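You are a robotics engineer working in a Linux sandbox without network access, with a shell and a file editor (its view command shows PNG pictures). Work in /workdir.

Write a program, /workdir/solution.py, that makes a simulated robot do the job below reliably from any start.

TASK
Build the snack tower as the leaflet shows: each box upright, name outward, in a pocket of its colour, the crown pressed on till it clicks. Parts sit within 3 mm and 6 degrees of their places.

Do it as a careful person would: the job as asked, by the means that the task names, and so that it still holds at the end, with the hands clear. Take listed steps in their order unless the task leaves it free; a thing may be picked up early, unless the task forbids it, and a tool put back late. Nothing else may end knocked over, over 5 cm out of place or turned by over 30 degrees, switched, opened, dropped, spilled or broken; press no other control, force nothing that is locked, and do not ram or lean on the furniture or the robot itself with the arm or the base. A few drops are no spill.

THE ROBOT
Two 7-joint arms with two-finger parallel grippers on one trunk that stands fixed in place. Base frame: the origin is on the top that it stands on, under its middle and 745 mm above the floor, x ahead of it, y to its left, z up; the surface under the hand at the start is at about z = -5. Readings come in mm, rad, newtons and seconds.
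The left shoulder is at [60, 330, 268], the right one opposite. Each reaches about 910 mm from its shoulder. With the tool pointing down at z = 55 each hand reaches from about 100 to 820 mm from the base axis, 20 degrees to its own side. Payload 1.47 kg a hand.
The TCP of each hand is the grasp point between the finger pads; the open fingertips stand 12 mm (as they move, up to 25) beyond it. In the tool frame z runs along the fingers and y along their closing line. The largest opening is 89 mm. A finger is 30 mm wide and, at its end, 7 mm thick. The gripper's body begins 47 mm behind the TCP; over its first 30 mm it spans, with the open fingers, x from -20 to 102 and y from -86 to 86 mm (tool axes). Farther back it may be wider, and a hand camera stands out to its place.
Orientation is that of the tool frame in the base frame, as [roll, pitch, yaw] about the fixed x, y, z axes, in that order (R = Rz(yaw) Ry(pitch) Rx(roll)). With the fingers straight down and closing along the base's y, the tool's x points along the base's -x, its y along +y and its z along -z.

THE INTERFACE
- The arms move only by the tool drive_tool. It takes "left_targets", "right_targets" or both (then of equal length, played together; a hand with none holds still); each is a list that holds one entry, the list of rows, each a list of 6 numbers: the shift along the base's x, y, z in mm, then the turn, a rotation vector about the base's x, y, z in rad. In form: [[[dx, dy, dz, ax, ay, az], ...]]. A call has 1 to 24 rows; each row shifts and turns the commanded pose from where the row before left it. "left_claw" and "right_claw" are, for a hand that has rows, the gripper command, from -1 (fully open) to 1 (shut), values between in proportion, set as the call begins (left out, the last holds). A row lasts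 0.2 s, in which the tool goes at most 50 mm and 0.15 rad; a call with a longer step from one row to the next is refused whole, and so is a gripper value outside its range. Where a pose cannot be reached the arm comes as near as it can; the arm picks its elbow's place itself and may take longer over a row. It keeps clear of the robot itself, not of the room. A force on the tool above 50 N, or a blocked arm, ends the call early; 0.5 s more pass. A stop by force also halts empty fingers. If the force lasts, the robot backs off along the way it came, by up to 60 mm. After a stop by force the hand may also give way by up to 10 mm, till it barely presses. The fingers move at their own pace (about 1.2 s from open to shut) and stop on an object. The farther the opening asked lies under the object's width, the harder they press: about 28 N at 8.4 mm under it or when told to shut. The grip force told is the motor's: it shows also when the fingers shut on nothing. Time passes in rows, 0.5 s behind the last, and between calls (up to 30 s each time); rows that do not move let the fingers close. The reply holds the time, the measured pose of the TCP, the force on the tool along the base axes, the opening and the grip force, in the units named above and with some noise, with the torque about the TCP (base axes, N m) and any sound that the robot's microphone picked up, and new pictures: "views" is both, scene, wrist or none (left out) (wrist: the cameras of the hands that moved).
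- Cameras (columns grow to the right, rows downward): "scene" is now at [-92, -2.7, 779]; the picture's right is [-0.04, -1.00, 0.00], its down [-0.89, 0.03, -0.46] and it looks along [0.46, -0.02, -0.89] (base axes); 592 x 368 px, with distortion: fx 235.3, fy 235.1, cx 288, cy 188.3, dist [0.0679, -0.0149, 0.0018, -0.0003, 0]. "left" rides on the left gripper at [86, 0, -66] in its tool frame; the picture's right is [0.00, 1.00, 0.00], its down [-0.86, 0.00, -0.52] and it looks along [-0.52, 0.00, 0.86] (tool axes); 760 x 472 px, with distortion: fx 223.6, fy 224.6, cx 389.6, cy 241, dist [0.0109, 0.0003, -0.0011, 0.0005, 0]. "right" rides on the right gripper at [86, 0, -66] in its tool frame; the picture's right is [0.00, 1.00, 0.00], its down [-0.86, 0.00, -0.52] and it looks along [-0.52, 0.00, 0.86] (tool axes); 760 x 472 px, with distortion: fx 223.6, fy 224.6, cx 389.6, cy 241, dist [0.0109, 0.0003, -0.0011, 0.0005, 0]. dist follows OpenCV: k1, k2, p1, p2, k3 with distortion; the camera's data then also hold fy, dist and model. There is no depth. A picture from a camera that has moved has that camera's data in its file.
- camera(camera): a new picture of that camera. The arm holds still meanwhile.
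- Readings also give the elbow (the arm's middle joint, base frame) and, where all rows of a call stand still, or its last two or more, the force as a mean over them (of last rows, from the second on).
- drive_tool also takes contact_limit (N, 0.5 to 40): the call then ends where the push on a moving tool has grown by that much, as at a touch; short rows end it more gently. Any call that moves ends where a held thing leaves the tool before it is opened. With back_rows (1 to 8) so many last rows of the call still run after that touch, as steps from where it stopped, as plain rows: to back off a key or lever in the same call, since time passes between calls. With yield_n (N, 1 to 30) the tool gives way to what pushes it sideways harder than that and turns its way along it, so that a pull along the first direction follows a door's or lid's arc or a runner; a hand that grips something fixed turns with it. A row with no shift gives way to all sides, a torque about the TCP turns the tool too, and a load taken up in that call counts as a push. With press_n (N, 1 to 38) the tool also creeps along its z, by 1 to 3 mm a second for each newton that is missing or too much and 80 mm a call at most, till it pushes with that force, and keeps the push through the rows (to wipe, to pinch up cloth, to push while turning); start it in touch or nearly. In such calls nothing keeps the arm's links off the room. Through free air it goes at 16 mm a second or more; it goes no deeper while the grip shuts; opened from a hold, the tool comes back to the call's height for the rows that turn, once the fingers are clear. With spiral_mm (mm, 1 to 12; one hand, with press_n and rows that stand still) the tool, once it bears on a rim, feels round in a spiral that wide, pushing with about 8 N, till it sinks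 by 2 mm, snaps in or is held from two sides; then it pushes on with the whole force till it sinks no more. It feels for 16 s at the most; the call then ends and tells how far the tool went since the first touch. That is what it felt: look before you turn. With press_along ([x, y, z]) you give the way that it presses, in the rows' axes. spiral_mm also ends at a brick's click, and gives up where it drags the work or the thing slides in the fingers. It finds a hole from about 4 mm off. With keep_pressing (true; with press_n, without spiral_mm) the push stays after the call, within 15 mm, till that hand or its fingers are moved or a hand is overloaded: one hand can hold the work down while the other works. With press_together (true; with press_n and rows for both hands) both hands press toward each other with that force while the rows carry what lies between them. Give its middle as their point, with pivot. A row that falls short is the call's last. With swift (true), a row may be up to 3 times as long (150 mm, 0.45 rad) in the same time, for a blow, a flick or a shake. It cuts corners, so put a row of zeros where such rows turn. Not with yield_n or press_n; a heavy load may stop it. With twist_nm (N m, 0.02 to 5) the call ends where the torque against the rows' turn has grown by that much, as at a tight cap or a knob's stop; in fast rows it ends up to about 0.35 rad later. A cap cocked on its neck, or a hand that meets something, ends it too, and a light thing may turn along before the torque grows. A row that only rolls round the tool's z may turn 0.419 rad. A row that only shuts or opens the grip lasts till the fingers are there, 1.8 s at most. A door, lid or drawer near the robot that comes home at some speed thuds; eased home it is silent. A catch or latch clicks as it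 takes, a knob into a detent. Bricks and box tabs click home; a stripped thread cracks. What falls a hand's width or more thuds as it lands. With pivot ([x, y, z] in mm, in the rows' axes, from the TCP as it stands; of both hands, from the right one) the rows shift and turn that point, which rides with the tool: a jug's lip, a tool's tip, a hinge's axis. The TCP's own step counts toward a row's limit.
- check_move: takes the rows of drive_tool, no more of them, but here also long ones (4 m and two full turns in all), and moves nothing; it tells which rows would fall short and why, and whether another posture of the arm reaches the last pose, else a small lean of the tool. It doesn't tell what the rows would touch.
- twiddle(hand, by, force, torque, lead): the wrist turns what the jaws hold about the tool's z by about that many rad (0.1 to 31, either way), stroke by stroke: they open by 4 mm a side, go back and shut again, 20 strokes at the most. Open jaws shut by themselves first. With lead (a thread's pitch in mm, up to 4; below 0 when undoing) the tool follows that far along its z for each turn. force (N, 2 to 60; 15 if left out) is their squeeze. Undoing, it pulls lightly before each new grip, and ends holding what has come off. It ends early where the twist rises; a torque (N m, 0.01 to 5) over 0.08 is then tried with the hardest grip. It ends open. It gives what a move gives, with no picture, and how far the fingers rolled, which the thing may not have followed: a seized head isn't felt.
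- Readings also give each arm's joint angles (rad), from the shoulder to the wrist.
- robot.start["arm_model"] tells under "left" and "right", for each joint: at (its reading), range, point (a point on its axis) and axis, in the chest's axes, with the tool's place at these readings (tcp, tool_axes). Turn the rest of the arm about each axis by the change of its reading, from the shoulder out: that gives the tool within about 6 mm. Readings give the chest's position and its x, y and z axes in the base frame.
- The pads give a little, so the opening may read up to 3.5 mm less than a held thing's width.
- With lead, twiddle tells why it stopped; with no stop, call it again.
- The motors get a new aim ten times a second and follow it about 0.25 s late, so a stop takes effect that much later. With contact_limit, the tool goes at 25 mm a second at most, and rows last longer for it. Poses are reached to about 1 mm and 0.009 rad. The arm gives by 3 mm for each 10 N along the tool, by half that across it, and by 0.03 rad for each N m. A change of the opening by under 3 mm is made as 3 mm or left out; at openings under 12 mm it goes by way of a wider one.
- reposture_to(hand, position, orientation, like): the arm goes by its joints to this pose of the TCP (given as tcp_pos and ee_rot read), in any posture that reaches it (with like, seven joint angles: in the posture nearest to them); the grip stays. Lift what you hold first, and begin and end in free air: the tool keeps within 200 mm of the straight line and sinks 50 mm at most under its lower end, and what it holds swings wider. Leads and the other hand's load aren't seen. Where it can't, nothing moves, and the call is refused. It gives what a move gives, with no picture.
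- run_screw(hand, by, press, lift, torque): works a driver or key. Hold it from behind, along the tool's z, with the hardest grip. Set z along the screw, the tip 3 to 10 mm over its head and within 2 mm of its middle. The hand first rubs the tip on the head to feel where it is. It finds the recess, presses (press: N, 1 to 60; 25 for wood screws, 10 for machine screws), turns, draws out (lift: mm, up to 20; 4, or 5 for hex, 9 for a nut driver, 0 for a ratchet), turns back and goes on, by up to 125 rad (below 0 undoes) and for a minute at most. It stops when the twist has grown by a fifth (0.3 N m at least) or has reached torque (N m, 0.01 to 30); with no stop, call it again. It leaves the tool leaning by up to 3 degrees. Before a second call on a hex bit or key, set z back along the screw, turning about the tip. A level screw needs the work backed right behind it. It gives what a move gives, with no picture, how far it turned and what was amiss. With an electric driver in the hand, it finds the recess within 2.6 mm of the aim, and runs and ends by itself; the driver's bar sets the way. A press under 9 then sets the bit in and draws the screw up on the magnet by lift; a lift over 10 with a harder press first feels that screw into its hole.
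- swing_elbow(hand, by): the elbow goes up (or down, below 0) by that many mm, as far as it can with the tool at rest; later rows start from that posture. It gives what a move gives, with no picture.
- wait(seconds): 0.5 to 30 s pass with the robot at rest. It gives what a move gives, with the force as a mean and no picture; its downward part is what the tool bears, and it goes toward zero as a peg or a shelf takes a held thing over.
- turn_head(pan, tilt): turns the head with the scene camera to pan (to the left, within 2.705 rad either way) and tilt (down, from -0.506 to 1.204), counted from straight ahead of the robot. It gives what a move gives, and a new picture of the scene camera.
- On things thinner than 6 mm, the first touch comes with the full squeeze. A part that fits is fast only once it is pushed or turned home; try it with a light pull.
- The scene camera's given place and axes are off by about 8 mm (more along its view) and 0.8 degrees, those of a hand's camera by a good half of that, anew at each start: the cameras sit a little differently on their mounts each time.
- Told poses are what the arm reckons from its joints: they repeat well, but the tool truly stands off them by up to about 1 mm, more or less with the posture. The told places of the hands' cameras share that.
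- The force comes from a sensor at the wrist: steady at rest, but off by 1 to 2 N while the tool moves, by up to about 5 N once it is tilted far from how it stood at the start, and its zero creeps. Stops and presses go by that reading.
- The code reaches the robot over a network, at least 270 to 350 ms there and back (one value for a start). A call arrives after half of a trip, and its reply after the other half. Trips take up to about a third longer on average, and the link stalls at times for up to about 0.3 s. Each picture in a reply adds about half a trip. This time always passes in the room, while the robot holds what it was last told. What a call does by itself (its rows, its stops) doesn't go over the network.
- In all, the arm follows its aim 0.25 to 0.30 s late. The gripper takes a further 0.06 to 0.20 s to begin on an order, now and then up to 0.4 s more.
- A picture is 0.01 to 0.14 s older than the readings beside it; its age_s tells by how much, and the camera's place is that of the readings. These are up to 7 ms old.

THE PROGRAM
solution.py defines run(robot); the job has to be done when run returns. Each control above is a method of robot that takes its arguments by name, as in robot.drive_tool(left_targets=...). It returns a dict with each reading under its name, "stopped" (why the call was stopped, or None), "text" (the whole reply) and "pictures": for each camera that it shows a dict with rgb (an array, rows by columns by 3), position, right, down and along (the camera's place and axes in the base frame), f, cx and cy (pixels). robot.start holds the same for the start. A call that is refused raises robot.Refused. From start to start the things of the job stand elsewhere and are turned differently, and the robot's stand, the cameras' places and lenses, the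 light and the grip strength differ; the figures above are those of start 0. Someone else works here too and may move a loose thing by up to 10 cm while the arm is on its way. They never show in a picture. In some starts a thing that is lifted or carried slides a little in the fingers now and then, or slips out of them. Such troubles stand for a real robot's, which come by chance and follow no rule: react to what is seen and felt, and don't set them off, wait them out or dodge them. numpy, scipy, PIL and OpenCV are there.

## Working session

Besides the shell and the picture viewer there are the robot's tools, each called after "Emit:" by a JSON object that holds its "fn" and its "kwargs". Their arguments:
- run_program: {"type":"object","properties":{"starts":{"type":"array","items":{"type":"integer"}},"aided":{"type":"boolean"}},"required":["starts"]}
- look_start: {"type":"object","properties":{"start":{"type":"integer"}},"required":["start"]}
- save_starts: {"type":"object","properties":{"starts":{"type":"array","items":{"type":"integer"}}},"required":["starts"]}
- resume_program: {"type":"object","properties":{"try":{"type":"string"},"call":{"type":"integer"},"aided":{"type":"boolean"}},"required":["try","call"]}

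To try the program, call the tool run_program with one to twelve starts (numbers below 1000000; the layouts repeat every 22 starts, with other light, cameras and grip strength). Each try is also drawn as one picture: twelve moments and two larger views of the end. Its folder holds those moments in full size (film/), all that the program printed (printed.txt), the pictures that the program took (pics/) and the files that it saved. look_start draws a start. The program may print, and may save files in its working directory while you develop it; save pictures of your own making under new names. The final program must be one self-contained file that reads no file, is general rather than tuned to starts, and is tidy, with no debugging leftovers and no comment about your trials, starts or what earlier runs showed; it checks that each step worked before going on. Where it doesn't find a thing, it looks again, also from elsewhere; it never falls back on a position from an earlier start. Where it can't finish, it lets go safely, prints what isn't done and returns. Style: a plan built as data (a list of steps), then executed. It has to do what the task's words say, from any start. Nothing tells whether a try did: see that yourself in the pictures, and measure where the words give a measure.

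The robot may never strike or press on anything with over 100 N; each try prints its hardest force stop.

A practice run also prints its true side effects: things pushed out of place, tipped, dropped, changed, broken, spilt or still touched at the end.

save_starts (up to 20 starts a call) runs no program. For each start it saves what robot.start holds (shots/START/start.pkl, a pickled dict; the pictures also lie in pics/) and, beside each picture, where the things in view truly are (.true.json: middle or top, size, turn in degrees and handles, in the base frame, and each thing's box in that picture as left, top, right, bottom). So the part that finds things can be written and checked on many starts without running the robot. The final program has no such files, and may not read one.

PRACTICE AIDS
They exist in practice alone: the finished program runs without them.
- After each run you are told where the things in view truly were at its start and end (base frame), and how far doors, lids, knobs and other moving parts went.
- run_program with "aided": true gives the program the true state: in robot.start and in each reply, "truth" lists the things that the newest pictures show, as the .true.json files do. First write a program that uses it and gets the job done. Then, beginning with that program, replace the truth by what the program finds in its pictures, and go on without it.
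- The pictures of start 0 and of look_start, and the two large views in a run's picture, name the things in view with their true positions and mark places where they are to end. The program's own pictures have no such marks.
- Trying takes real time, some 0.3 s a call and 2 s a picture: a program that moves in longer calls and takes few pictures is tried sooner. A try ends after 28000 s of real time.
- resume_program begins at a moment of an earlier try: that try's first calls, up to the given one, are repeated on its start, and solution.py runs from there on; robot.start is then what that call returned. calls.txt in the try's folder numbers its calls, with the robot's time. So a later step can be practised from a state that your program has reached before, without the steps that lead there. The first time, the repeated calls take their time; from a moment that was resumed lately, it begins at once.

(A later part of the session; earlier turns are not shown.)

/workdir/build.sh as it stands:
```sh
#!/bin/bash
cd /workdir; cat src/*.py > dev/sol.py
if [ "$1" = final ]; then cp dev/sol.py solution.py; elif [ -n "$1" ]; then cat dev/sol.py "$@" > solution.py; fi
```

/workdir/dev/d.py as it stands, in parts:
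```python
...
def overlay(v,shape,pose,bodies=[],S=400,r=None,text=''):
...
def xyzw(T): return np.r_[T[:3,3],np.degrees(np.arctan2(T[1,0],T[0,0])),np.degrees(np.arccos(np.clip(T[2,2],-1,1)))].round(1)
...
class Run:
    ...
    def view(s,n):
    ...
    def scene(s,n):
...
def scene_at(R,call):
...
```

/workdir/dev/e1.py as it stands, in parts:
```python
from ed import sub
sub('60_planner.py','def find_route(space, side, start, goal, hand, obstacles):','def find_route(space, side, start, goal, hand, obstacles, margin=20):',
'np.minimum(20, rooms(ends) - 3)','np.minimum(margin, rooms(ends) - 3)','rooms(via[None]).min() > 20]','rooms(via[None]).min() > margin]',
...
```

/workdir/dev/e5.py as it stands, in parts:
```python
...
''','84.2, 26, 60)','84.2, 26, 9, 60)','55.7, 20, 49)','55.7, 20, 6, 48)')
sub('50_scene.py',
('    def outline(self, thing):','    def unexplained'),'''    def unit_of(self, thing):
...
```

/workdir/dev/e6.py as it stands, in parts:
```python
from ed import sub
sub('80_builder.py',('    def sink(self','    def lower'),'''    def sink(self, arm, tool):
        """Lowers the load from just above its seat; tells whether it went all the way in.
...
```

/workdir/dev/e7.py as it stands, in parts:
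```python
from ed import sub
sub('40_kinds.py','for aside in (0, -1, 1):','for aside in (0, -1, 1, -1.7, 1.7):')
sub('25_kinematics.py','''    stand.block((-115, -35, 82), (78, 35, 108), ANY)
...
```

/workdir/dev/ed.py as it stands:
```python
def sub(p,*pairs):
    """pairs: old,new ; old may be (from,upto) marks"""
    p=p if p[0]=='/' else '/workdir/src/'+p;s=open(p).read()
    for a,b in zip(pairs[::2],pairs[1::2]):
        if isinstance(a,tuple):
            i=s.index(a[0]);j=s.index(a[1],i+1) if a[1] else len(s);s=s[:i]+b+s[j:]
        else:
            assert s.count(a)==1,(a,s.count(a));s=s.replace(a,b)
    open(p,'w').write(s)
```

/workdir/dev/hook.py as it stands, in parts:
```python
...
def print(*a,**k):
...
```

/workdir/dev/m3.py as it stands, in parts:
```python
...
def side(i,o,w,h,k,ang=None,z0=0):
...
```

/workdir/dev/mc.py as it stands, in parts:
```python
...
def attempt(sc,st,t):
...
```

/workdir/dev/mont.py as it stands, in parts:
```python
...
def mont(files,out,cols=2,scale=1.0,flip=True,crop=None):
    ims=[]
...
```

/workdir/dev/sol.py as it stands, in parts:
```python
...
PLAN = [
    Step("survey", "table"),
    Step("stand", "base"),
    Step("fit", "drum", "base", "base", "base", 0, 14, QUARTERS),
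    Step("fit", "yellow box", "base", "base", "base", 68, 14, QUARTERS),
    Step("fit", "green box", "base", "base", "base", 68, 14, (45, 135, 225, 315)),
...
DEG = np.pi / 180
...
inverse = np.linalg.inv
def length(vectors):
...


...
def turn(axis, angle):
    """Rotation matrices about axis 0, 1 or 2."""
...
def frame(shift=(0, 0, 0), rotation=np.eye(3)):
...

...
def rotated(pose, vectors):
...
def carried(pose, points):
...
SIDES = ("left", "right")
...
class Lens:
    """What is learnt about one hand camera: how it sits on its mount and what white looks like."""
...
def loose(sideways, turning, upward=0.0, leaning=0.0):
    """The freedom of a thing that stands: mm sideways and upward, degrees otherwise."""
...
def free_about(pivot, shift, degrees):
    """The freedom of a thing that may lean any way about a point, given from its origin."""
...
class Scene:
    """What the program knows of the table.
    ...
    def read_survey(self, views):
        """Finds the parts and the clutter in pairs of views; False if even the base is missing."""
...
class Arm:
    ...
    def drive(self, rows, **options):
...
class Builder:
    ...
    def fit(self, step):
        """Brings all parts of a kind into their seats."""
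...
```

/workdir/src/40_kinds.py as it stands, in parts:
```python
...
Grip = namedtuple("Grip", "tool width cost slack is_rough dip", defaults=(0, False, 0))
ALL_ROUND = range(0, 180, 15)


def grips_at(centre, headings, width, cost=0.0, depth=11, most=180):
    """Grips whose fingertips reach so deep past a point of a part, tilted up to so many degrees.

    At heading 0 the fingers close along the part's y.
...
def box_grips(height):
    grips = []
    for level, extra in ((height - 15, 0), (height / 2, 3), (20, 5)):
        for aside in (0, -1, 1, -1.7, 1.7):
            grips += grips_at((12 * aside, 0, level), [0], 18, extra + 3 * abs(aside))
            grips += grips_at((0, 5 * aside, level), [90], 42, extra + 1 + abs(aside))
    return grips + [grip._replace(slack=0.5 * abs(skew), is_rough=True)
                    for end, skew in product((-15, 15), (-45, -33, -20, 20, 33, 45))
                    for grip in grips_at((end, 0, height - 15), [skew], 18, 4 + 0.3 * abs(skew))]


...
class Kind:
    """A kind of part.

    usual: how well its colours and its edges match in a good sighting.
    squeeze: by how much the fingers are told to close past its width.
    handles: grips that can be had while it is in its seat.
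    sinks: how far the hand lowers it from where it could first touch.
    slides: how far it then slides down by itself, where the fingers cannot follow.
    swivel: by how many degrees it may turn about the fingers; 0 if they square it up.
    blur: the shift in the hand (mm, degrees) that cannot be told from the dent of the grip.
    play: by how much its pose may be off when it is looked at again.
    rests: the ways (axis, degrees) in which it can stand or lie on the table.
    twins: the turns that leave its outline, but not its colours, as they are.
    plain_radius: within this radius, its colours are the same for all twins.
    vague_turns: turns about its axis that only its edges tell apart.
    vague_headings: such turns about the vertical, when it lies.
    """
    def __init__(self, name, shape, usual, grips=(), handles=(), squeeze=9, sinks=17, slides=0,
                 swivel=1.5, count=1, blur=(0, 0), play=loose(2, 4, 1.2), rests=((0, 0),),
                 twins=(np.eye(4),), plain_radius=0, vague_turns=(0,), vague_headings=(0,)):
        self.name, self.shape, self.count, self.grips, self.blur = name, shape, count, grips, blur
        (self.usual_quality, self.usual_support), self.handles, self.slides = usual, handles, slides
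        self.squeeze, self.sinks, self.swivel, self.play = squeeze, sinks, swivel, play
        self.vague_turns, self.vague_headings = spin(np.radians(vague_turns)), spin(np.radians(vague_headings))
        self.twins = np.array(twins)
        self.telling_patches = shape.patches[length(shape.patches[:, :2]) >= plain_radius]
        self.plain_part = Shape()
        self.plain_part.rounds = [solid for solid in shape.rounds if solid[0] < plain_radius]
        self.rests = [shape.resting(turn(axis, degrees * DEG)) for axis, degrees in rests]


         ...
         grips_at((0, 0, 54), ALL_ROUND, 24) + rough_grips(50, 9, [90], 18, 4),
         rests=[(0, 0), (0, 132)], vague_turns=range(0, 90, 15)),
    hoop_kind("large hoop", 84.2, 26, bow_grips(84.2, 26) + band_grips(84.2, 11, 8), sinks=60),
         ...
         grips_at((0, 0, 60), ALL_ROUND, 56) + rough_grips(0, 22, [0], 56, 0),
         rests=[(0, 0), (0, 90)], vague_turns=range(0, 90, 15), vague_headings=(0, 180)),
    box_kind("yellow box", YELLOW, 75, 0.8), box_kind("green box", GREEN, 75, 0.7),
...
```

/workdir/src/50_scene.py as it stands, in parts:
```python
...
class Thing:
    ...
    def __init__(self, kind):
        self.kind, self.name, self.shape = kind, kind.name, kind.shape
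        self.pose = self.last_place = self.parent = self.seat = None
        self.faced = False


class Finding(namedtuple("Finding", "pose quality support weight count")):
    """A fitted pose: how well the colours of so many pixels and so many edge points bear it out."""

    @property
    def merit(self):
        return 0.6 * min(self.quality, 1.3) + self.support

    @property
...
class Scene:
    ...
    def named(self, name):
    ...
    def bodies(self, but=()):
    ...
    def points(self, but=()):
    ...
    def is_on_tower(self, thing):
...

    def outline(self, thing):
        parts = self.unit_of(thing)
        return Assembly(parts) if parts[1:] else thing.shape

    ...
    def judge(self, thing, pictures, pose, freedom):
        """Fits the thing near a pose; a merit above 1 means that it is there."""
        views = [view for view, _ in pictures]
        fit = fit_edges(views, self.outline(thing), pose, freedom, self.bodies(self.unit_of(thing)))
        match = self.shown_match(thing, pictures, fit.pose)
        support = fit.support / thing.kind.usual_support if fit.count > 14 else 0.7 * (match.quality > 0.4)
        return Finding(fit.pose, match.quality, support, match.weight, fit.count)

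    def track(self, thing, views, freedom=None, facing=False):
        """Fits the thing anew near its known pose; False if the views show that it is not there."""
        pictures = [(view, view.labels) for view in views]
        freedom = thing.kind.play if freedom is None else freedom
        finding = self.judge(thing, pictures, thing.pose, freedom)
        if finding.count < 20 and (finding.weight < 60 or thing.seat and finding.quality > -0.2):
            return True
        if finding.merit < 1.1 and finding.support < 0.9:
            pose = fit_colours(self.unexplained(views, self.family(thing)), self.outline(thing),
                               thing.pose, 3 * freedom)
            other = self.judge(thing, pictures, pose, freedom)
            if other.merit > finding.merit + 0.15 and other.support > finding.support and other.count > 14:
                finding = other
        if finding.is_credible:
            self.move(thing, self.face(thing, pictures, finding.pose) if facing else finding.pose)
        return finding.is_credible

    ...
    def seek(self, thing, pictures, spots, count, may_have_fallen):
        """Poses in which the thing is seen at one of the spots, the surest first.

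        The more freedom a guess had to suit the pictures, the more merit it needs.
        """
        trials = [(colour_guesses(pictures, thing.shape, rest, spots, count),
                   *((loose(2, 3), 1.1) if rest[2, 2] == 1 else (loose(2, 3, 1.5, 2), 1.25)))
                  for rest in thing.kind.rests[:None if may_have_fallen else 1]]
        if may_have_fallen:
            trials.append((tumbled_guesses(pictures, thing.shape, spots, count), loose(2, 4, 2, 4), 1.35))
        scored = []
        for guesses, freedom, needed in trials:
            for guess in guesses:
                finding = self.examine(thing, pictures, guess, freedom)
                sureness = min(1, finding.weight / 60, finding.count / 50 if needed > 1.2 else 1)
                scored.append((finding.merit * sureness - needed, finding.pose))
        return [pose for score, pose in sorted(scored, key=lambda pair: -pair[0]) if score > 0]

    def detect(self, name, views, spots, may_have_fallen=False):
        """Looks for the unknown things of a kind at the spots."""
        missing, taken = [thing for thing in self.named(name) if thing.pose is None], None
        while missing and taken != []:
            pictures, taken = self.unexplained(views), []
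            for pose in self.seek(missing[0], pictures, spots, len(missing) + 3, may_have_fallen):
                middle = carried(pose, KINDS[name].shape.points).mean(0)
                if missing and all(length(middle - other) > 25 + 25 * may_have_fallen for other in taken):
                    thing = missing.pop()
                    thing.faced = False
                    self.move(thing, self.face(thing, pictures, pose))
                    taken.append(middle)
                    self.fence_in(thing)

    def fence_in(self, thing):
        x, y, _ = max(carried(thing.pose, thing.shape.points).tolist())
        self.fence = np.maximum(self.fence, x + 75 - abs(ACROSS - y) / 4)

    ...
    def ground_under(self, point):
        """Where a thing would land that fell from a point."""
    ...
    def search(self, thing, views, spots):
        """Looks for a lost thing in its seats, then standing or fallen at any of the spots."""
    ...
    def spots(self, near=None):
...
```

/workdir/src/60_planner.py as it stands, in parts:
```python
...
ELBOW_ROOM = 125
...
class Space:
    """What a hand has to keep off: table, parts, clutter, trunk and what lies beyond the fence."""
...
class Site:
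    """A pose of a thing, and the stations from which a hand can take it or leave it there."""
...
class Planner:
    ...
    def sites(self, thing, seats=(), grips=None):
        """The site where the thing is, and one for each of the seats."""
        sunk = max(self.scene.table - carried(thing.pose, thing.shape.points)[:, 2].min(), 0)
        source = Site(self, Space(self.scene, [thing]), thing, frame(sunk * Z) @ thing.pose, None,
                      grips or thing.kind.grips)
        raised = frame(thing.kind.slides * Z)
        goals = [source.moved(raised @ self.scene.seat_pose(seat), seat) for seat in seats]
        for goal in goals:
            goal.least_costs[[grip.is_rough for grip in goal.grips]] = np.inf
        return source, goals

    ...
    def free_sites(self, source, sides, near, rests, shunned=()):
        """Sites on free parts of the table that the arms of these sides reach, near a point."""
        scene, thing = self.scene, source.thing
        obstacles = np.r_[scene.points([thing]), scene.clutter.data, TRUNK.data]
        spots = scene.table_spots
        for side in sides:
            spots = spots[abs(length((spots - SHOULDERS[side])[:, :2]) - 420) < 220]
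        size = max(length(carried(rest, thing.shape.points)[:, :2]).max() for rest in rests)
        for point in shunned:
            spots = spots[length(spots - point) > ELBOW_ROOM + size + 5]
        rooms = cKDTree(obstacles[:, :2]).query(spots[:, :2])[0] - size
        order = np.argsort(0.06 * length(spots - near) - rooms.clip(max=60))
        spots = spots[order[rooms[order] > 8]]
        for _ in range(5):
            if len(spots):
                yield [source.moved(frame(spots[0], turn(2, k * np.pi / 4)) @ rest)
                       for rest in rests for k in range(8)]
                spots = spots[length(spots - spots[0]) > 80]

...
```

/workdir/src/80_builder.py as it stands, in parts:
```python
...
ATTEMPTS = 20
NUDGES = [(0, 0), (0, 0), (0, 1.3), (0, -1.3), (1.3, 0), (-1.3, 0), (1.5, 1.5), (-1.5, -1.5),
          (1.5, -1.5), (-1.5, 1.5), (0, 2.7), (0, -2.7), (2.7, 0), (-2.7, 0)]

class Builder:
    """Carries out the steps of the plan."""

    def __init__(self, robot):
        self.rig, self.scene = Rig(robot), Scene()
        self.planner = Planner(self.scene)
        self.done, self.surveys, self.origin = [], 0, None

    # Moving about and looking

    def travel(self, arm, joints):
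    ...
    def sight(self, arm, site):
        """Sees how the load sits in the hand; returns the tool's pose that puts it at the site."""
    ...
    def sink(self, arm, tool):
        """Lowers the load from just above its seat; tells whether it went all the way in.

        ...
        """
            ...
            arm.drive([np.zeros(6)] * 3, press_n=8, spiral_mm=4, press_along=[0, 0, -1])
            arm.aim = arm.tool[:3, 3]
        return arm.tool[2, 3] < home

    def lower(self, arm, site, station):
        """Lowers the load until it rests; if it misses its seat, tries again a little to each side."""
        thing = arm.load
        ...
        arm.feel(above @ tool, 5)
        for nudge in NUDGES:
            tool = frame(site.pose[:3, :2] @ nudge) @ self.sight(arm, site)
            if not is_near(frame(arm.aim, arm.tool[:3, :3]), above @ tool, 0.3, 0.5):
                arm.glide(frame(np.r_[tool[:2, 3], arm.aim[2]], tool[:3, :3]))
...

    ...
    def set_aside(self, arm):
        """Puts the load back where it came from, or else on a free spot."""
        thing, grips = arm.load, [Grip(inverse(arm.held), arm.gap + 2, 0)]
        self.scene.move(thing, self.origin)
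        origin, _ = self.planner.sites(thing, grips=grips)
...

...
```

```bash
cd /workdir && for s in 44 52 45; do echo ====== $s; tac runs/029_start$s/trace.txt | awk '{print} /DROP/{exit}' | tac | head -26 | cut -c1-175; done
```

```text
====== 44
   DROP call 643 topper [362.3 125.8 220.3] [ -5.4 -16.8   9.5]
   call 644 drive_tool None thud
!! fit topper: the topper slipped out of the hand
   track holder [166, 167, 168] OK m1.77 q1.20 s1.05 w2731 n312 [ 1.8  0.2  0.1  0.   0.  -0.2]
   SEARCH topper [166, 167, 168] (array([391. , 128.9,  -1.3]), 'up', [0.12, -0.99, 0.0], None, np.True_)
MOVE call 651 t1501 topper right RELAY c37 w4 g10 lean 30/30 [391.  128.9  -1.3] [ 187.4 -202.    -0.9]
   track topper [169] OK m1.75 q1.14 s1.07 w1801 n113 [ 0.2 -1.  -0.1  1.   0.1  1. ]
   track topper [170] OK m1.74 q1.13 s1.06 w1388 n90 [ 0.4  0.9  0.3 -1.5  0.2  0.1]
   feel (5,) True [-0.2 -0.2  3.6 -0.   0.2 -0.1] [-0.8  0.3  0.5]
!! fit topper: the hand missed the topper
   track holder [171, 172, 173] OK m1.71 q1.20 s0.99 w4590 n285 [ 0.1 -0.1 -0.2  0.   0.  -0.1]
   SEARCH topper [171, 172, 173] (array([391. , 128.7,  -4. ]), 'up', [-0.14, -0.99, 0.04], None, np.True_)
MOVE call 673 t1560 topper left 0 c42 w4 g10 lean 46/42 [391.  128.7  -1.8] [293.2   6.4 174.5]
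   track topper [174] OK m1.85 q1.19 s1.13 w674 n27 [-0.  -0.4 -0.   0.2  0.4 -0.1]
   track topper [175] OK m1.82 q1.06 s1.18 w705 n44 [ 0.2  0.1  0.1 -0.3 -0.1  0.3]
   feel (5,) True [-0.3 -0.4  5.5 -0.  -0.   0. ] [-0.6 -0.5  1. ]
!! fit topper: the hand met something beside the topper
MOVE call 682 t1582 topper left RELAY c32 w4 g10 lean 33/30 [391.3 128.5  -1.7] [518.9 -63.1  -0.9]
   track topper [176] OK m1.99 q1.21 s1.27 w1521 n52 [ 0.  -0.2  0.1 -0.1  0.2 -0.1]
   track topper [177] OK m1.89 q1.18 s1.18 w1779 n72 [-0.3  0.  -0.3  0.3  1.4 -0.1]
   feel (5,) True [-0.5  0.9  4.   0.1 -0.1 -0.1] [ 0.3 -0.3  1.8]
!! fit topper: the hand missed the topper
   track holder [178, 179, 180] OK m1.74 q1.18 s1.03 w4396 n295 [ 0.  -0.1 -0.  -0.  -0.  -0.2]
   SEARCH topper [178, 179, 180] (array([391.2, 128.3,  -2.9]), 'up', [-0.14, -0.99, 0.02], None, np.True_)
MOVE call 701 t1625 topper left RELAY c36 w4 g10 lean 30/30 [391.2 128.3  -1.7] [ 187.4 -202.    -0.9]
   track topper [181] OK m1.95 q1.12 s1.28 w723 n55 [ 0.1 -0.2 -0.   0.2  0.2 -0.4]
====== 52
   DROP call 591 topper [356.5 -58.7 152.9] [ -0.4 -16.2  11.7]
   call 592 drive_tool None thud
!! fit topper: the topper slipped out of the hand
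   track holder [156, 157] OK m1.74 q1.19 s1.03 w4134 n203 [-0.  -0.4  0.4  0.   0.   0.2]
   SEARCH topper [156, 157] (array([356.5, -61.9,  -5.2]), 'up', [-0.07, -1.0, -0.0], None, np.True_)
MOVE call 600 t1288 topper left RELAY c33 w4 g10 lean 4/0 [356.5 -61.9  -4.6] [224.   13.4  -3.6]
   track topper [158] OK m1.72 q1.05 s1.09 w2012 n98 [ 0.4 -0.3  0.2  0.1  0.7  0. ]
   track topper [159] OK m1.71 q1.08 s1.07 w1936 n98 [ 0.4 -0.4  0.4  1.   0.8  0.1]
   feel (5,) True [ 0.4  0.2  2.7 -0.3  0.3 -0.1] [ 0.1  0.6 -1.8]
!! fit topper: the hand missed the topper
   POSTURE 622 [0.74, 0.04, 0.0, 2.26, -0.0, 0.84, -0.09] [0.45, 0.04, 0.3, 2.26, -0.02, 0.84, -0.08]
   track holder [160, 161, 162] OK m1.68 q1.14 s1.00 w5912 n315 [-0.3  0.1  0.  -0.   0.  -0.5]
   SEARCH topper [160, 161, 162] (array([ 351.5, -181.7,   -6.5]), 'up', [0.03, -1.0, 0.03], None, np.True_)
MOVE call 623 t1350 topper right RELAY c29 w4 g10 lean 28/28 [ 351.5 -181.7   -5. ] [167.4 -73.   -3.6]
   track topper [163] OK m1.24 q1.02 s0.63 w1843 n98 [ 1.5 -0.3 -0.8 -0.5  0.4  0.3]
   track topper [164] OK m1.09 q0.95 s0.52 w1483 n90 [ 0.5  0.5  0.2 -1.6 -1.   0.1]
   feel (5,) True [-0.4 -0.8  3.6  0.3 -0.  -0.6] [-0.9  0.3  1.3]
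!! fit topper: the hand missed the topper
   track holder [165, 166] OK m1.80 q1.18 s1.09 w859 n96 [ 0.6 -0.7  0.   0.  -0.   0.9]
   SEARCH topper [165, 166] (array([359.5, -60.2,  -9.7]), 'up', [-0.13, -0.99, 0.07], None, np.True_)
MOVE call 638 t1386 topper left RELAY c18 w4 g10 lean 27/27 [359.5 -60.2  -4.9] [198.8 128.8  -3.5]
   track topper [167] OK m1.68 q1.16 s0.98 w1815 n98 [-0.4 -1.1  0.4  0.1  0.3  0.5]
   track topper [168] OK m1.58 q1.18 s0.87 w1463 n90 [ 1.   0.3 -1.1 -0.1 -0.5 -0.4]
   feel (5,) True [ 0.1  0.1  6.   0.2 -0.1 -0.3] [-0.3  1.3 -1.1]
!! fit topper: the hand met something beside the topper
MOVE call 649 t1418 topper left RELAY c20 w4 g10 lean 27/27 [360.6 -60.7  -4.9] [167.4  95.   -3.5]
====== 45
   DROP call 741 topper [508.6 -87.  171.5] [ -7.3 -13.5  12.8]
   call 742 drive_tool None thud
!! fit topper: the topper slipped out of the hand
   track holder [192, 193, 194] OK m1.66 q1.15 s0.97 w5274 n308 [-0.8  0.3  0.2  0.  -0.  -0.8]
   SEARCH topper [192, 193, 194] (array([464. , -19.3,   1.5]), 'up', [0.01, 1.0, 0.0], None, np.True_)
MOVE call 749 t1572 topper right 0 c33 w4 g10 lean 55/35 [464.  -19.3   2.3] [ 320.2 -269.6  178.6]
   track topper [195] OK m1.44 q0.47 s1.16 w287 n63 [-0.3  0.2 -0.4  0.3 -0.2 -0.2]
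   track topper [196] OK m1.64 q0.68 s1.23 w337 n57 [-0.2  0.5 -0.1 -0.5  0.1  0.3]
   feel (5,) True [-0.3  0.1  3.6  0.   0.1  0.3] [-1.7 -0.1  1.2]
   held gap 4.1 F 25.5 [-1.5  0.   0.6  0.   0.   0. ]
   track topper [197] OK m1.12 q0.70 s0.70 w25 n13 [0. 0. 0. 0. 0. 0.]
   track crown [197] OK m1.86 q1.08 s1.21 w984 n55 [ 0.9 -0.9  0.3 -0.  -0.  -0. ] off [-0.5 -0.5  0.9  0.  -0.  -0.2]
   feel (5,) True [ -0.5 -10.7  13.1   0.   -0.2  -0.1] [-1.8  0.1 -0.1]
   track topper [198] OK m1.19 q0.82 s0.70 w38 n13 [0. 0. 0. 0. 0. 0.]
   track crown [198] LOST m0.77 q0.68 s0.36 w1111 n55 [ 0.2 -0.3 -0.1  0.   0.   0. ] off [-0.5 -0.5  0.9  0.  -0.  -0.2]
!! fit topper: the crown is no longer where it was
   track topper [199] OK m0.16 q0.27 s0.00 w38 n13 [0. 0. 0. 0. 0. 0.]
   feel (5,) False [ 0.2 -0.2  0.1 -0.2 -0.1  0.3] [-1.4 -0.1 -0.3]
   track topper [200] OK m0.96 q0.44 s0.70 w38 n13 [0. 0. 0. 0. 0. 0.]
   feel (2, 4) True [ 0.   0.4  3.7  0.3 -0.4 -0.2] [-1.7  0.1  0.5]
   track topper [201] OK m1.30 q0.32 s1.11 w300 n64 [ 0.2  0.3  0.2 -0.6 -0.   0.5]
   track base [202, 203] OK m1.41 q0.87 s0.88 w11520 n1010 [ 0.1  0.   0.1  0.  -0.  -0. ]
MOVE call 785 t1656 topper left RELAY c18 w4 g10 lean 0/0 [465.2 -19.3   2.2] [392.   86.6   3.6]
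   track topper [204] OK m1.08 q0.72 s0.65 w561 n107 [ 1.1 -0.1 -0.1  0.1 -0.7  0.2]
   track topper [205] OK m1.25 q0.93 s0.69 w516 n106 [ 0.7  0.1 -0.8  4.3  4.4 -2. ]
   feel (5,) False [-0.1 -0.   0.7 -0.1  0.3  0.1] [ 0.6 -0.7  1.4]
```

```bash
cd /workdir/dev && export OMP_NUM_THREADS=1 && cat > t73.py <<'E'
from d import *
import sol
R=Run(sys.argv[1])
n=sum(1 for v in R.V if v['by'] in('view_from','survey_views') and v['state']['done']==0);print(n,[v['by'][:4] for v in R.V[:24]])
R.L={a:Lens() for a in SIDES}
V=[R.view(k) for k in range(16)]
ex=Scene.examine
def ex2(s,t,p,g,f):
    r=ex(s,t,p,g,f)
    if t.name==sys.argv[2]:print('  ',xyzw(g),xyzw(r.pose),np.round(r[1:],2),round(r.merit,2))
    return r
Scene.examine=ex2
sc=Scene();t0=time.time();print(sc.read_survey(V),time.time()-t0,[t.name for t in sc.things if t.pose is None])
E
python t73.py 029_start46 drum; grep -l "SEARCH" ../runs/02[89]*/trace.txt | wc -l; for f in ../runs/02[5-9]*/trace.txt; do awk -v f=$f '/STEP.*stand base/{a=$3} /STEP.*fit drum/{if($3-a>12 && !m)print f,$3-a; exit} /MOVE/{m=1}' $f; done
```

```text
21 ['view', 'surv', 'view', 'surv', 'view', 'surv', 'view', 'surv', 'view', 'surv', 'view', 'surv', 'view', 'surv', 'view', 'surv', 'view', 'view', 'view', 'view', 'view', 'view', 'view', 'view']
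   [351.1  27.2  -4.8  59.4   0. ] [351.   25.6  -4.8 118.1   0. ] [   0.39    0.75 7788.15 1605.  ] 0.98
   [273.1 358.7  -4.8  28.2   0. ] [277.5 363.3  -4.8  25.    0. ] [   0.18    0.42 4117.64  862.  ] 0.53
   [212.8 354.9  -4.8  63.8   0. ] [212.2 357.5  -4.8  73.3   0. ] [   0.26    0.45 4205.4   977.  ] 0.61
   [349.9  30.   -4.8  -2.4   0. ] [351.   25.6  -4.8  27.9   0. ] [   0.42    0.75 7126.15 1621.  ] 1.0
True 32.27485966682434 ['drum']
11
../runs/029_start46/trace.txt 18
```

```bash
cd /workdir/dev && export OMP_NUM_THREADS=1 && python - <<'E'
from ed import sub
sub('50_scene.py',
'''        support = fit.support / thing.kind.usual_support if fit.count > 14 else 0.7 * (match.quality > 0.4)
        return Finding(fit.pose, match.quality, support, match.weight, fit.count)
''','''        support = fit.support / thing.kind.usual_support if fit.count > 14 else 0.7 * (match.quality > 0.4)
        support *= self.depth_in_table(thing, fit.pose) < 5
        return Finding(fit.pose, match.quality, support, match.weight, fit.count)
''',
'''    def outline(self, thing):
''','''    def depth_in_table(self, thing, pose):
        return max(self.table - carried(pose, thing.shape.points)[:, 2].min(), 0)

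    def outline(self, thing):
''',
'''        freedom = thing.kind.play if freedom is None else freedom
''','''        freedom = thing.play if freedom is None else freedom
''',
'''        self.faced = False


class Finding''','''        self.faced = False

    @property
    def play(self):
        """How its pose may be off: a thing that does not stand may also have rolled or tipped."""
        middle = rotated(self.pose, self.shape.points.mean(0))
        return self.kind.play if self.pose[2, 2] > 0.99 else free_about(middle, 1.5, 4)


class Finding''',
'''*((loose(2, 3), 1.1) if rest''','''*((loose(2, 3, 0.7), 1.1) if rest''',
'''                    thing = missing.pop()
                    thing.faced = False
''','''                    thing = missing.pop()
                    if thing.last_place is None:
                        self.unclutter(carried(pose, thing.shape.points))
                    thing.faced = False
''',
'''    def fence_in(self, thing):
''','''    def unclutter(self, points):
        """Takes a part that the survey has overlooked out of the clutter."""
        self.clutter = cKDTree(self.clutter.data[cKDTree(points).query(self.clutter.data)[0] > 25])

    def fence_in(self, thing):
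''')
sub('60_planner.py',
'''        sunk = max(self.scene.table - carried(thing.pose, thing.shape.points)[:, 2].min(), 0)
        source = Site(self, Space(self.scene, [thing]), thing, frame(sunk * Z) @ thing.pose, None,
                      grips or thing.kind.grips)
''','''        pose = frame(self.scene.depth_in_table(thing, thing.pose) * Z) @ thing.pose
        source = Site(self, Space(self.scene, [thing]), thing, pose, None, grips or thing.kind.grips)
''',
'''            spots = spots[length(spots - point) > ELBOW_ROOM + size + 5]''','''            spots = spots[length((spots - point)[:, :2]) > ELBOW_ROOM + size + 5]''')
sub('40_kinds.py',
'''    return grips + [grip._replace(slack=0.5 * abs(skew), is_rough=True)
''','''    grips += [Grip(frame((aside, 0, height / 2), turn(0, np.pi / 2)) @ grip.tool, height, 8, 0, True)
              for aside in (0, -12, 12) for grip in grips_at((0, 0, 0), [0], height, depth=5)]
    return grips + [grip._replace(slack=0.5 * abs(skew), is_rough=True)
''')
E
cat ../src/48_stereo.py; cd .. && ./build.sh && cd dev && cat > t74.py <<'E'
from d import *
sys.argv=['',0];from mc import attempt
R=Run('029_start57');sc=scene_at(R,119)
t=[t for t in sc.named('yellow box') if sc.is_on_tower(t) and not t.seat][0]
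print(attempt(sc,PLAN[3],t))
for r,name,ns in (('029_start50','small hoop',(123,124)),('029_start53','crown',(154,155,156)),('029_start55','purple box',(107,108,109))):
    R=Run(r);ims=[]
    for k in range(3):
        sc=R.scene(ns[0]);t=[t for t in sc.named(name) if t.pose is None][0];V=[R.view(n) for n in ns];t0=time.time()
        sc.search(t,V,sc.spots(sc.ground_under(t.last_place)))
        print(name,t.pose is not None and (xyzw(t.pose),t.pose[:3,2].round(2),sc.judge(t,[(v,v.labels) for v in V],t.pose,loose(.1,.1))[1:]),round(time.time()-t0))
    if t.pose is not None:cv2.imwrite(f'/tmp/{name[0]}.png',np.hstack([overlay(v,t.shape,t.pose,sc.bodies([t]),300) for v in V]))
cv2.imwrite('/tmp/a.png',np.hstack([cv2.imread(f'/tmp/{c}.png') for c in 'sc']))
E
python t74.py
```

```text
def stereo_points(first, second):
    """Points on the well textured surfaces that two views side by side both show."""
    way = second.eye[:3, 3] - first.eye[:3, 3]
    if length(way) < 20:
        return np.zeros((0, 3))
    down = unit(np.cross(first.eye[:3, 2], way))
    axes = np.array([unit(way), down, np.cross(unit(way), down)])
    (width, height), focal, margin = first.size, first.focal[0], 96
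    pixels = lattice(np.arange(height), np.arange(-margin, width))[:, ::-1] - first.centre
    rays = (np.c_[pixels / focal, np.ones(len(pixels))] @ axes).reshape(height, -1, 3)
    images, seen = [], []
    for view in (first, second):
        source = view.project(view.eye[:3, 3] + rays)[0].astype(np.float32)
        images.append(cv2.remap(cv2.GaussianBlur(view.rgb, (0, 0), 0.7), source, None, cv2.INTER_LINEAR))
        seen.append(cv2.remap(view.labels, source, None, cv2.INTER_NEAREST) != UNSEEN)
    matcher = cv2.StereoSGBM_create(0, margin, 5, P1=400, P2=1600, disp12MaxDiff=1,
                                    uniquenessRatio=20, speckleWindowSize=40, speckleRange=1)
    disparity = matcher.compute(*images) / 16
    texture = abs(cv2.Sobel(images[0], cv2.CV_32F, 1, 0)).max(2)
    good = (disparity > 9) & seen[0] & (texture > 60)
    return first.eye[:3, 3] + rays[good] * (focal * length(way) / disparity[good])[:, None]


def survey_points(views, table):
    """Points on all that stands about: raised ones that two pairs of views agree on, and
    flat ones where the table is covered by something coloured."""
    clouds = [stereo_points(*pair) for pair in zip(views[::2], views[1::2])]
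    clouds = [gridded(cloud[cloud[:, 2] > table + 35], 4) for cloud in clouds]
    raised = np.concatenate(clouds)
    raised = raised[sum(cKDTree(cloud).query(raised)[0] < 10 for cloud in clouds) >= 2]
    flat = lattice(np.arange(-100, 800, 8), np.arange(-800, 800, 8), [table + 10])
    labels = np.array([view.read(view.labels, flat) for view in views])
    coloured = (~np.isin(labels, (UNSEEN, PALE, GLARE))).sum(0)
    return np.r_[raised, flat[coloured > 0.7 * (labels != UNSEEN).sum(0) + 0.5]]


def solid_clutter(points, table):
    """The points that lie in large patches, drawn out into posts somewhat taller than they."""
    points = points[cKDTree(points).query(points, [6])[0][:, 0] < 14]
    cells = tuple((points[:, :2] / 14 + 100).astype(int).clip(0, 199).T)
    covered = np.zeros((200, 200), np.uint8)
    covered[cells] = 1
    _, patches, sizes, _ = cv2.connectedComponentsWithStats(covered)
    points = points[sizes[patches[cells], cv2.CC_STAT_AREA] > 22]
    posts = [np.c_[points[:, :2], table + share * (points[:, 2] - table)]
             for share in np.linspace(0.05, 1.25, 25)]
    return gridded(np.concatenate(posts), 10)
rS
small hoop (array([ 556.9, -369.1,   -1.2,  -34. ,    0. ]), array([0., 0., 1.]), (np.float64(1.0990617417730109), np.float64(1.0588497507149726), np.float64(5343.190042820692), 368)) 4
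small hoop (array([ 556.9, -369.1,   -1.2,  -34.1,    0. ]), array([0., 0., 1.]), (np.float64(1.0998086189119936), np.float64(1.0664458227585243), np.float64(5244.063584861013), 369)) 4
small hoop (array([ 556.9, -369.1,   -1.2,  -33.7,    0. ]), array([0., 0., 1.]), (np.float64(1.0981353803600793), np.float64(1.0629977557109211), np.float64(5388.996506681693), 367)) 4
crown (array([ 376.8, -436. ,   15.4,  -77. ,  101.6]), array([-0.97, -0.14, -0.2 ]), (np.float64(1.0754713122162138), np.float64(0.9775816835930448), np.float64(1208.5148822910662), 206)) 9
crown (array([ 376.8, -436.1,   15.2,  100.8,  101.5]), array([-0.97, -0.14, -0.2 ]), (np.float64(1.073643368083837), np.float64(0.9697551947275215), np.float64(1202.3062464037603), 208)) 7
crown (array([ 376.8, -436.1,   15.2,   82. ,  101.6]), array([-0.97, -0.14, -0.2 ]), (np.float64(1.0725391226054635), np.float64(0.9690573899839195), np.float64(1209.406108931213), 210)) 8
purple box (array([ 290.9,  142.9,    5.8, -137.7,   76.3]), array([ 0.65, -0.72,  0.24]), (np.float64(1.1880210933817346), np.float64(1.2188571870409959), np.float64(5234.794377273917), 316)) 11
purple box (array([ 290.8,  143. ,    6.2, -138.2,   77. ]), array([ 0.66, -0.72,  0.22]), (np.float64(1.1653566225053613), np.float64(1.1861382396426652), np.float64(5306.145648212221), 338)) 12
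purple box (array([ 290.9,  142.9,    5.8, -137.7,   76.3]), array([ 0.65, -0.72,  0.24]), (np.float64(1.2214690219977622), np.float64(1.2186339952430076), np.float64(5361.644899472795), 316)) 11
```

View /tmp/a.png

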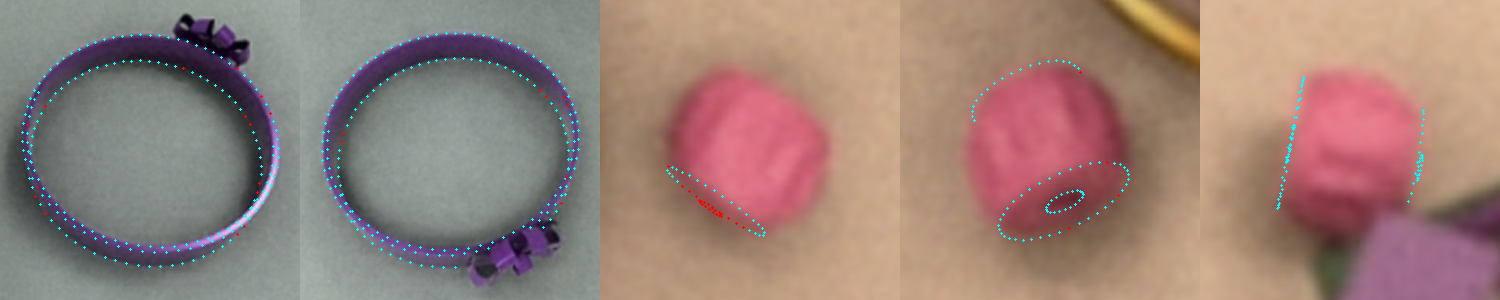

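```bash
cd /workdir && sed -n 125,290p src/20_shapes.py
```

```text
class Assembly(Shape):
    """Parts that have been fitted together, as one shape in the frame of the first."""

    def __init__(self, parts):
        super().__init__()
        self.members = [(part.shape, inverse(parts[0].pose) @ part.pose) for part in parts]
        for shape, pose in self.members:
            self.add_patches(carried(pose, shape.patches[:, :3]),
                             rotated(pose, shape.patches[:, 3:6]), shape.patches[:, 6])
            self.add_edges(carried(pose, shape.edges[:, :3]),
                           *(rotated(pose, shape.edges[:, k:k + 3]) for k in (3, 6, 9)))

    def hides(self, points, eye, grown):
        return np.any([shape.hides(carried(inverse(pose), points), carried(inverse(pose), eye), grown)
                       for shape, pose in self.members], 0)


def add_pockets(shape, colours, radius, floor, top):
    for k, colour in enumerate(colours):
        along, inward, _ = turn(2, 2 * np.pi * k / len(colours)).T
        middle = -radius * inward
        offsets = shape.patches[:, :3] - middle
        inside = (abs(offsets @ along) < 23) & (abs(offsets @ inward) < 11)
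        shape.patches[inside, 6] = ANY
        shape.rectangle(middle + top * Z, 22.4 * along, 10.4 * inward, 6)
        shape.face(middle + floor * Z, 22 * along, 10 * inward, colour)


def base_shape():
    shape = Shape()
    shape.lathe([(95, 0), (95, 14), (88.5, 14)], GOLD)
    shape.lathe([(88.5, 14), (88.5, 30), (55.4, 30)], PALE)
    shape.lathe([(50, 14), (12, 14)], GOLD)
    shape.block((-7, -7, 14), (7, 7, 28), ANY, edged=False)
    add_pockets(shape, (YELLOW, GREEN) * 4, 68, 14, 30)
    shape.circle(88.5, 30)
    shape.circle(55.4, 30)
    shape.rounds.append((88.5, 0, 30, False))
    return shape


def drum_shape():
    shape = Shape()
    shape.lathe([(10, 0), (28, 0)], PINK)
    shape.rod(28, 0, 79, PINK)
    shape.lathe([(28, 79), (10, 79)], PINK)
    shape.block((-7, -7, 79), (7, 7, 92.3), ANY)
    shape.rectangle(92.3 * Z, 7 * X, 7 * Y, 2)
    shape.rectangle(0 * Z, 7.3 * X, 7.3 * Y, 2)
    shape.circle(28, 79)
    shape.circle(28, 0.5)
    return shape


def tier_shape():
    shape = Shape()
    shape.lathe([(12, 0), (61, 0), (61, 6)], GOLD)
    shape.lathe([(61, 6), (61, 18.4), (24.7, 18.4)], PALE)
    shape.lathe([(24, 6), (13, 6)], GOLD)
    shape.rod(12, 15, 72, ANY)
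    shape.lathe([(12, 72), (4, 72), (4, 82)], ANY)
    add_pockets(shape, (LILAC,) * 4, 37, 6, 18.4)
    for radius, height in ((61, 18.4), (24.7, 18.4), (12, 72)):
        shape.circle(radius, height)
    shape.rounds.append((61, 0, 18.4, False))
    return shape


def box_shape(colour, height):
    """A snack box: two biscuits and a stripe in front, a label and a bar code behind."""
    shape = Shape(pitch=3)
    shape.block((-20.8, -8.85, 0.1), (20.8, 8.85, height - 0.2), colour)
    x, y, z = shape.patches[:, :3].T
    for half, low, high in ((16.5, 0.45, 0.95), (15, 0.1, 0.36)):
        shape.patches[(y > 8.8) & (abs(x) < half) & (z > low * height) & (z < high * height),
                      6] = LABEL
        shape.rectangle(9 * Y + (low + high) / 2 * height * Z, half * X,
                        (high - low) / 2 * height * Z, 8)
    shape.patches[(y < -8.8) & (np.hypot(abs(x) - 9.3, z - 0.54 * height) < 6.7), 6] = WOOD
    for level in (0.35, 0.39):
        shape.line((-21, -9, level * height), (21, -9, level * height), 6)
    return shape


BAND = 17.8


def hoop_shape(radius, bow):
    """A band with a fan of loops, the bow, which reaches so far from its knot."""
    shape, inner, top = Shape(), radius - 2, BAND
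    shape.lathe([(radius, 0.5), (radius, top), (inner, top), (inner, 0.5)], VIOLET)
    for ring in ((radius, top, 1, 0.4), (inner, top, -1, 0.4), (radius, 0.5, -1), (inner, 0.5, 1)):
        shape.circle(*ring)
    shape.rounds.append((radius - 1, 2, top, True))
    for half, low, high in ((0.95, 0.3, 1.05), (0.55, 1.05, 1.35)):
        shape.block((-half * bow, -radius - 11, low * bow), (half * bow, -radius - 2, high * bow),
                    VIOLET, edged=False)
    return shape


def crown_shape():
    shape = Shape()
    shape.lathe([(5, 0), (16, 0), (18, 6), (19.3, 14), (18, 22), (14, 28.6), (3.2, 30.7)], MAGENTA)
    for ring in ((3.2, 30.7), (14, 28.6), (4.6, 0, 0, -1), (16, 0, 0, -1)):
        shape.circle(*ring)
    shape.rounds += [(18, 5, 22, False), (14, 0, 28.6, False)]
    return shape


def holder_shape():
    shape = Shape()
    shape.block((-25, -25, 0), (25, 25, 12), WOOD)
    shape.block((-4.5, -4.5, 12), (4.5, 4.5, 32), ANY, edged=False)
    shape.lathe([(52, 0), (44, 0)], BARE)
    return shape


def topper_shape():
    """A stick, its tip at the origin, with a sign of twelve lobes in front of it."""
    shape = Shape(pitch=3)
    shape.rod(2, 0, 75, STRAW)
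    for height in (0, 75):
        shape.circle(2, height)
    centre = 69.5 * Z - 2.5 * Y
    disc = lattice(np.arange(-26, 27, 4), [0], np.arange(-26, 27, 4))
    shape.add_patches(centre + disc[length(disc) < 24], -16 * Y, MAGENTA)
    shape.add_patches(centre + disc[length(disc) < 27], 16 * Y, PALE)
    for lobe in 2 * np.pi * spread(12, 1):
        axes = turn(1, lobe + np.array([-0.7, 0, 0.7]))
        for radius, facing in ((6.8, Y), (4.8, Y), (6.8, -Y)):
            points = centre + 20.7 * turn(1, lobe)[:, 0] + radius * axes[..., 0]
            shape.add_edges(points, axes[..., 2], averted=facing + 0.12 * Z)
    for wide, high in ((24, 11), (19, 19), (11, 24)):
        shape.blocks.append((centre - (wide, 0.8, high), centre + (wide, 0.8, high)))
    return shape


def tip_reach(gap):
    """How far the fingertips stand beyond the TCP."""
    return np.interp(gap, (0, 15, 30, 45, 60, 75, 89), (25, 25.6, 25.3, 24, 21.6, 17.6, 12))


@lru_cache(maxsize=None)
def hand_shape(gap):
    shape, tip, half = Shape(), tip_reach(gap), gap / 2
    shape.blocks.append(((-30, -54, -160), (27, 54, -47)))
    for side in (-1, 1):
        for inner, outer, back, front in ((0, 7, 10, 0), (0, 13, 50, 10), (0, 30, 70, 44),
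                                          (-8, 52, 95, 56)):
            y0, y1 = sorted((side * (half + inner), side * (half + outer)))
            shape.blocks.append(((-15, y0, tip - back), (15, y1, tip - front)))
    return shape


def fingertip_shape():
    """The inner outlines of the wide open fingers, as their own camera sees them."""
    shape = Shape()
    for y in (-44.5, 44.5):
        shape.line((-14.5, y, -20), (-14.5, y, 8), 2)
        shape.line((-12, y, 11), (12, y, 11), 2)
    return shape
```

```bash
cd /workdir/dev && export OMP_NUM_THREADS=1 && python - <<'E'
from ed import sub
sub('80_builder.py',
('NUDGES = [','\n\nclass Builder'),'',
'''        for nudge in NUDGES:
            tool = frame(site.pose[:3, :2] @ nudge) @ self.sight(arm, site)
''','''        for x, y, degrees in thing.kind.nudges:
            nudge = site.pose @ frame((x, y, 0), turn(2, degrees * DEG)) @ inverse(site.pose)
            tool = nudge @ self.sight(arm, site)
''',
'''            arm.aim = arm.tool[:3, 3]
        return arm.tool[2, 3] < home
''','''            if arm.tool[2, 3] > home:
                arm.drive([np.r_[8 * Z, 0, 0, 0]])
            arm.aim = arm.tool[:3, 3]
        return arm.tool[2, 3] < home
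''',
'''if it misses its seat, tries again a little to each side."""''','''if it misses its seat, tries again close by."""''',
'''        """Puts the load back where it came from, or else on a free spot."""
        thing, grips = arm.load, [Grip(inverse(arm.held), arm.gap + 2, 0)]
''','''        """Puts the load back where it came from, or else on a free spot, to be looked at anew."""
        thing, grips = arm.load, [Grip(inverse(arm.held), arm.gap + 2, 0)]
        thing.faced = False
''')
sub('40_kinds.py',
'''ALL_ROUND = range(0, 180, 15)
''','''ALL_ROUND = range(0, 180, 15)
SHIFTS = [(x, y, 0) for x, y in ((0, 0), (0, 0), (0, 1.3), (0, -1.3), (1.3, 0), (-1.3, 0), (1.5, 1.5),
                                 (-1.5, -1.5), (1.5, -1.5), (-1.5, 1.5), (0, 2.7), (0, -2.7),
                                 (2.7, 0), (-2.7, 0))]
TWISTS = [(0, 0, degrees) for degrees in (0, 0, 7, -7)]
''',
'''    swivel: by how many''','''    nudges: the shifts and turns (x, y, degrees) with which it is tried in its seat.
    swivel: by how many''',
'''                 swivel=1.5, count=1, blur=(0, 0), play=loose(2, 4, 1.2), rests=((0, 0),),
''','''                 nudges=SHIFTS, swivel=1.5, count=1, blur=(0, 0), play=loose(2, 4, 1.2), rests=((0, 0),),
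''',
'''        self.twins = np.array(twins)
''','''        self.nudges, self.twins = nudges, np.array(twins)
''',
'''         rests=[(0, 0), (0, 132)], vague''','''         nudges=TWISTS, rests=[(0, 0), (0, 132)], vague''',
'''         rests=[(0, 0), (0, 90)], vague''','''         nudges=TWISTS, rests=[(0, 0), (0, 90)], vague''')
E
cd .. && ./build.sh && cd dev && python t73.py 029_start48 base && python -c "
from d import *
R=Run('029_start48');mont([R.files[k] for k in (4,10,12,14)],'/tmp/a.png',2,.9)"
```

```text
154 ['view', 'surv', 'view', 'surv', 'view', 'surv', 'view', 'surv', 'view', 'surv', 'view', 'surv', 'view', 'surv', 'view', 'surv', 'view', 'surv', 'view', 'surv', 'view', 'surv', 'view', 'surv']
   [ 299.  -346.8  -12.2   90.1    0. ] [ 303.8 -350.1  -10.7   88.     0. ] [    0.4      0.52 18919.8   1759.  ] 0.76
   [ 256.8 -329.4  -12.2   44.6    0. ] [ 255.9 -328.7  -13.5   43.6    0. ] [    0.02     0.18 17894.58  1753.  ] 0.19
   [   0.  -114.8  -12.2   47.3    0. ] [   1.5 -114.   -11.6   47.7    0. ] [  -0.23    0.23 6672.81 1161.  ] 0.09
   [ 318.2 -357.8  -12.2  159.2    0. ] [ 316.5 -357.8  -12.1  159.2    0. ] [   -0.1      0.29 18643.99  1713.  ] 0.23
False 2.852424383163452 ['base', 'tier', 'large hoop', 'small hoop', 'drum', 'yellow box', 'yellow box', 'yellow box', 'yellow box', 'green box', 'green box', 'green box', 'green box', 'purple box', 'purple box', 'purple box', 'purple box', 'crown', 'holder', 'topper']
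```

View /tmp/a.png

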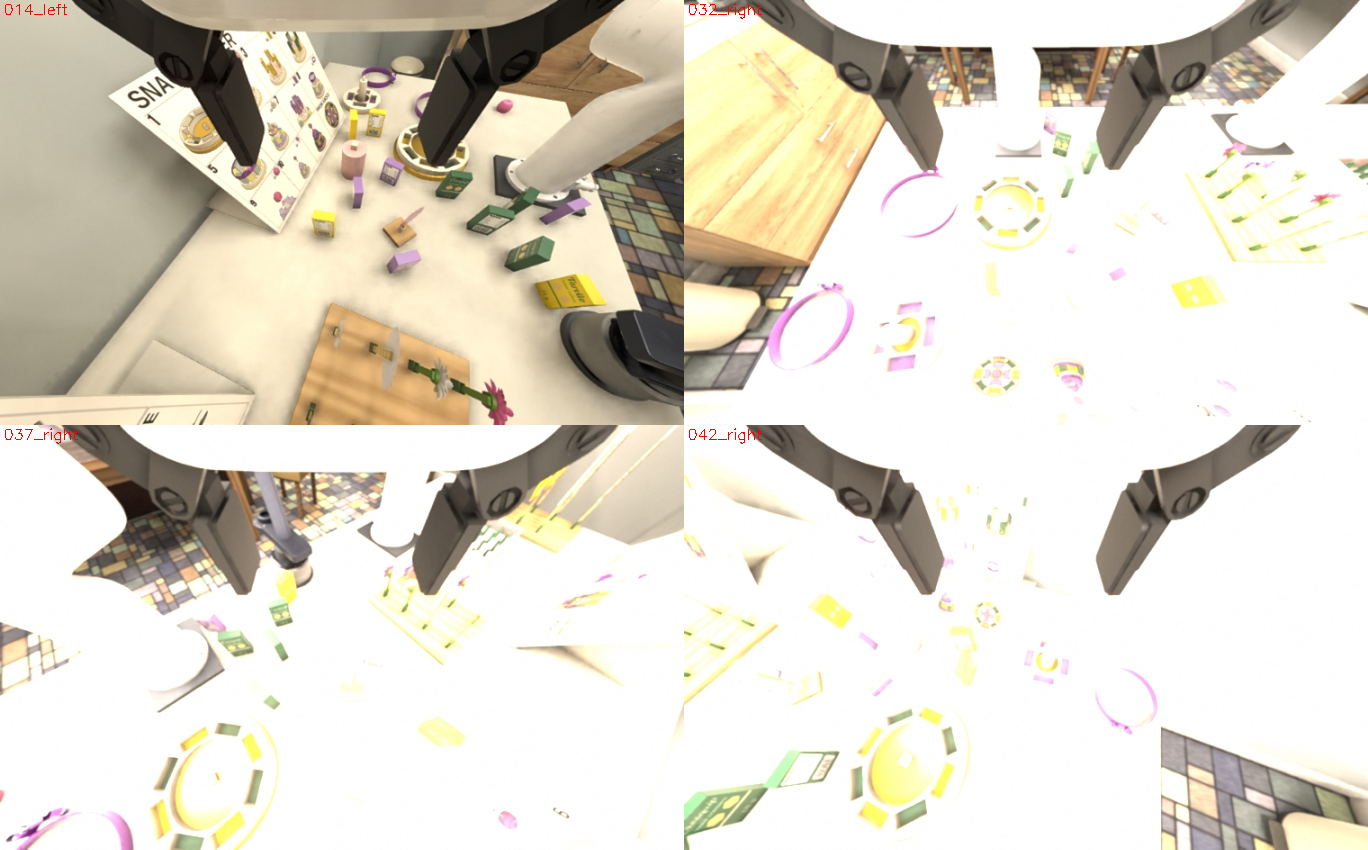

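```bash
cd /workdir/dev && export OMP_NUM_THREADS=1 && cat p1all.sh && (python t10.py 0 1 2 3 4 5 > /tmp/t10a.txt 2>&1 & python t10.py 6 7 8 9 10 11 > /tmp/t10b.txt 2>&1; wait); cut -c1-220 /tmp/t10a.txt /tmp/t10b.txt
```

```text
export OMP_NUM_THREADS=1
python p1.py 0 1 2 3 4 5 6 7 8 9 > /tmp/p1a.txt 2>&1 &
python p1.py 10 11 12 13 14 15 16 17 18 19 20 21 > /tmp/p1b.txt 2>&1; wait
cat /tmp/p1a.txt /tmp/p1b.txt | python -c "
import sys,re
for l in sys.stdin:
    p=l.strip().split(' ',4);print(p[:2],len(p[2]),[x for x in (p[4] if len(p)>4 else '').split(' | ') if 'FAIL' in x or 'NOROUTE' in x or re.search(r' c([3-9]\d|2[5-9]|\d\d\d) ',x) or 'small' in x])"
0  36 [] []
1  34 [] []
2 BAD tower drum 1 4 35 [] []
3  37 [] []
4  34 [] []
5 BAD small ribbon hoop 1 76 33 [] []
6  36 [] []
7  34 [] []
8  35 [] []
9 BAD large ribbon hoop 1 6 35 [] []
10  33 [] []
11 BAD coconut snack box 0 179 37 [] []
```

```bash
cd /workdir/dev && export OMP_NUM_THREADS=1 && ./p1all.sh 2>&1 | cut -c1-200 | tail -25
```

```text
bash: line 567: ./p1all.sh: Permission denied
```

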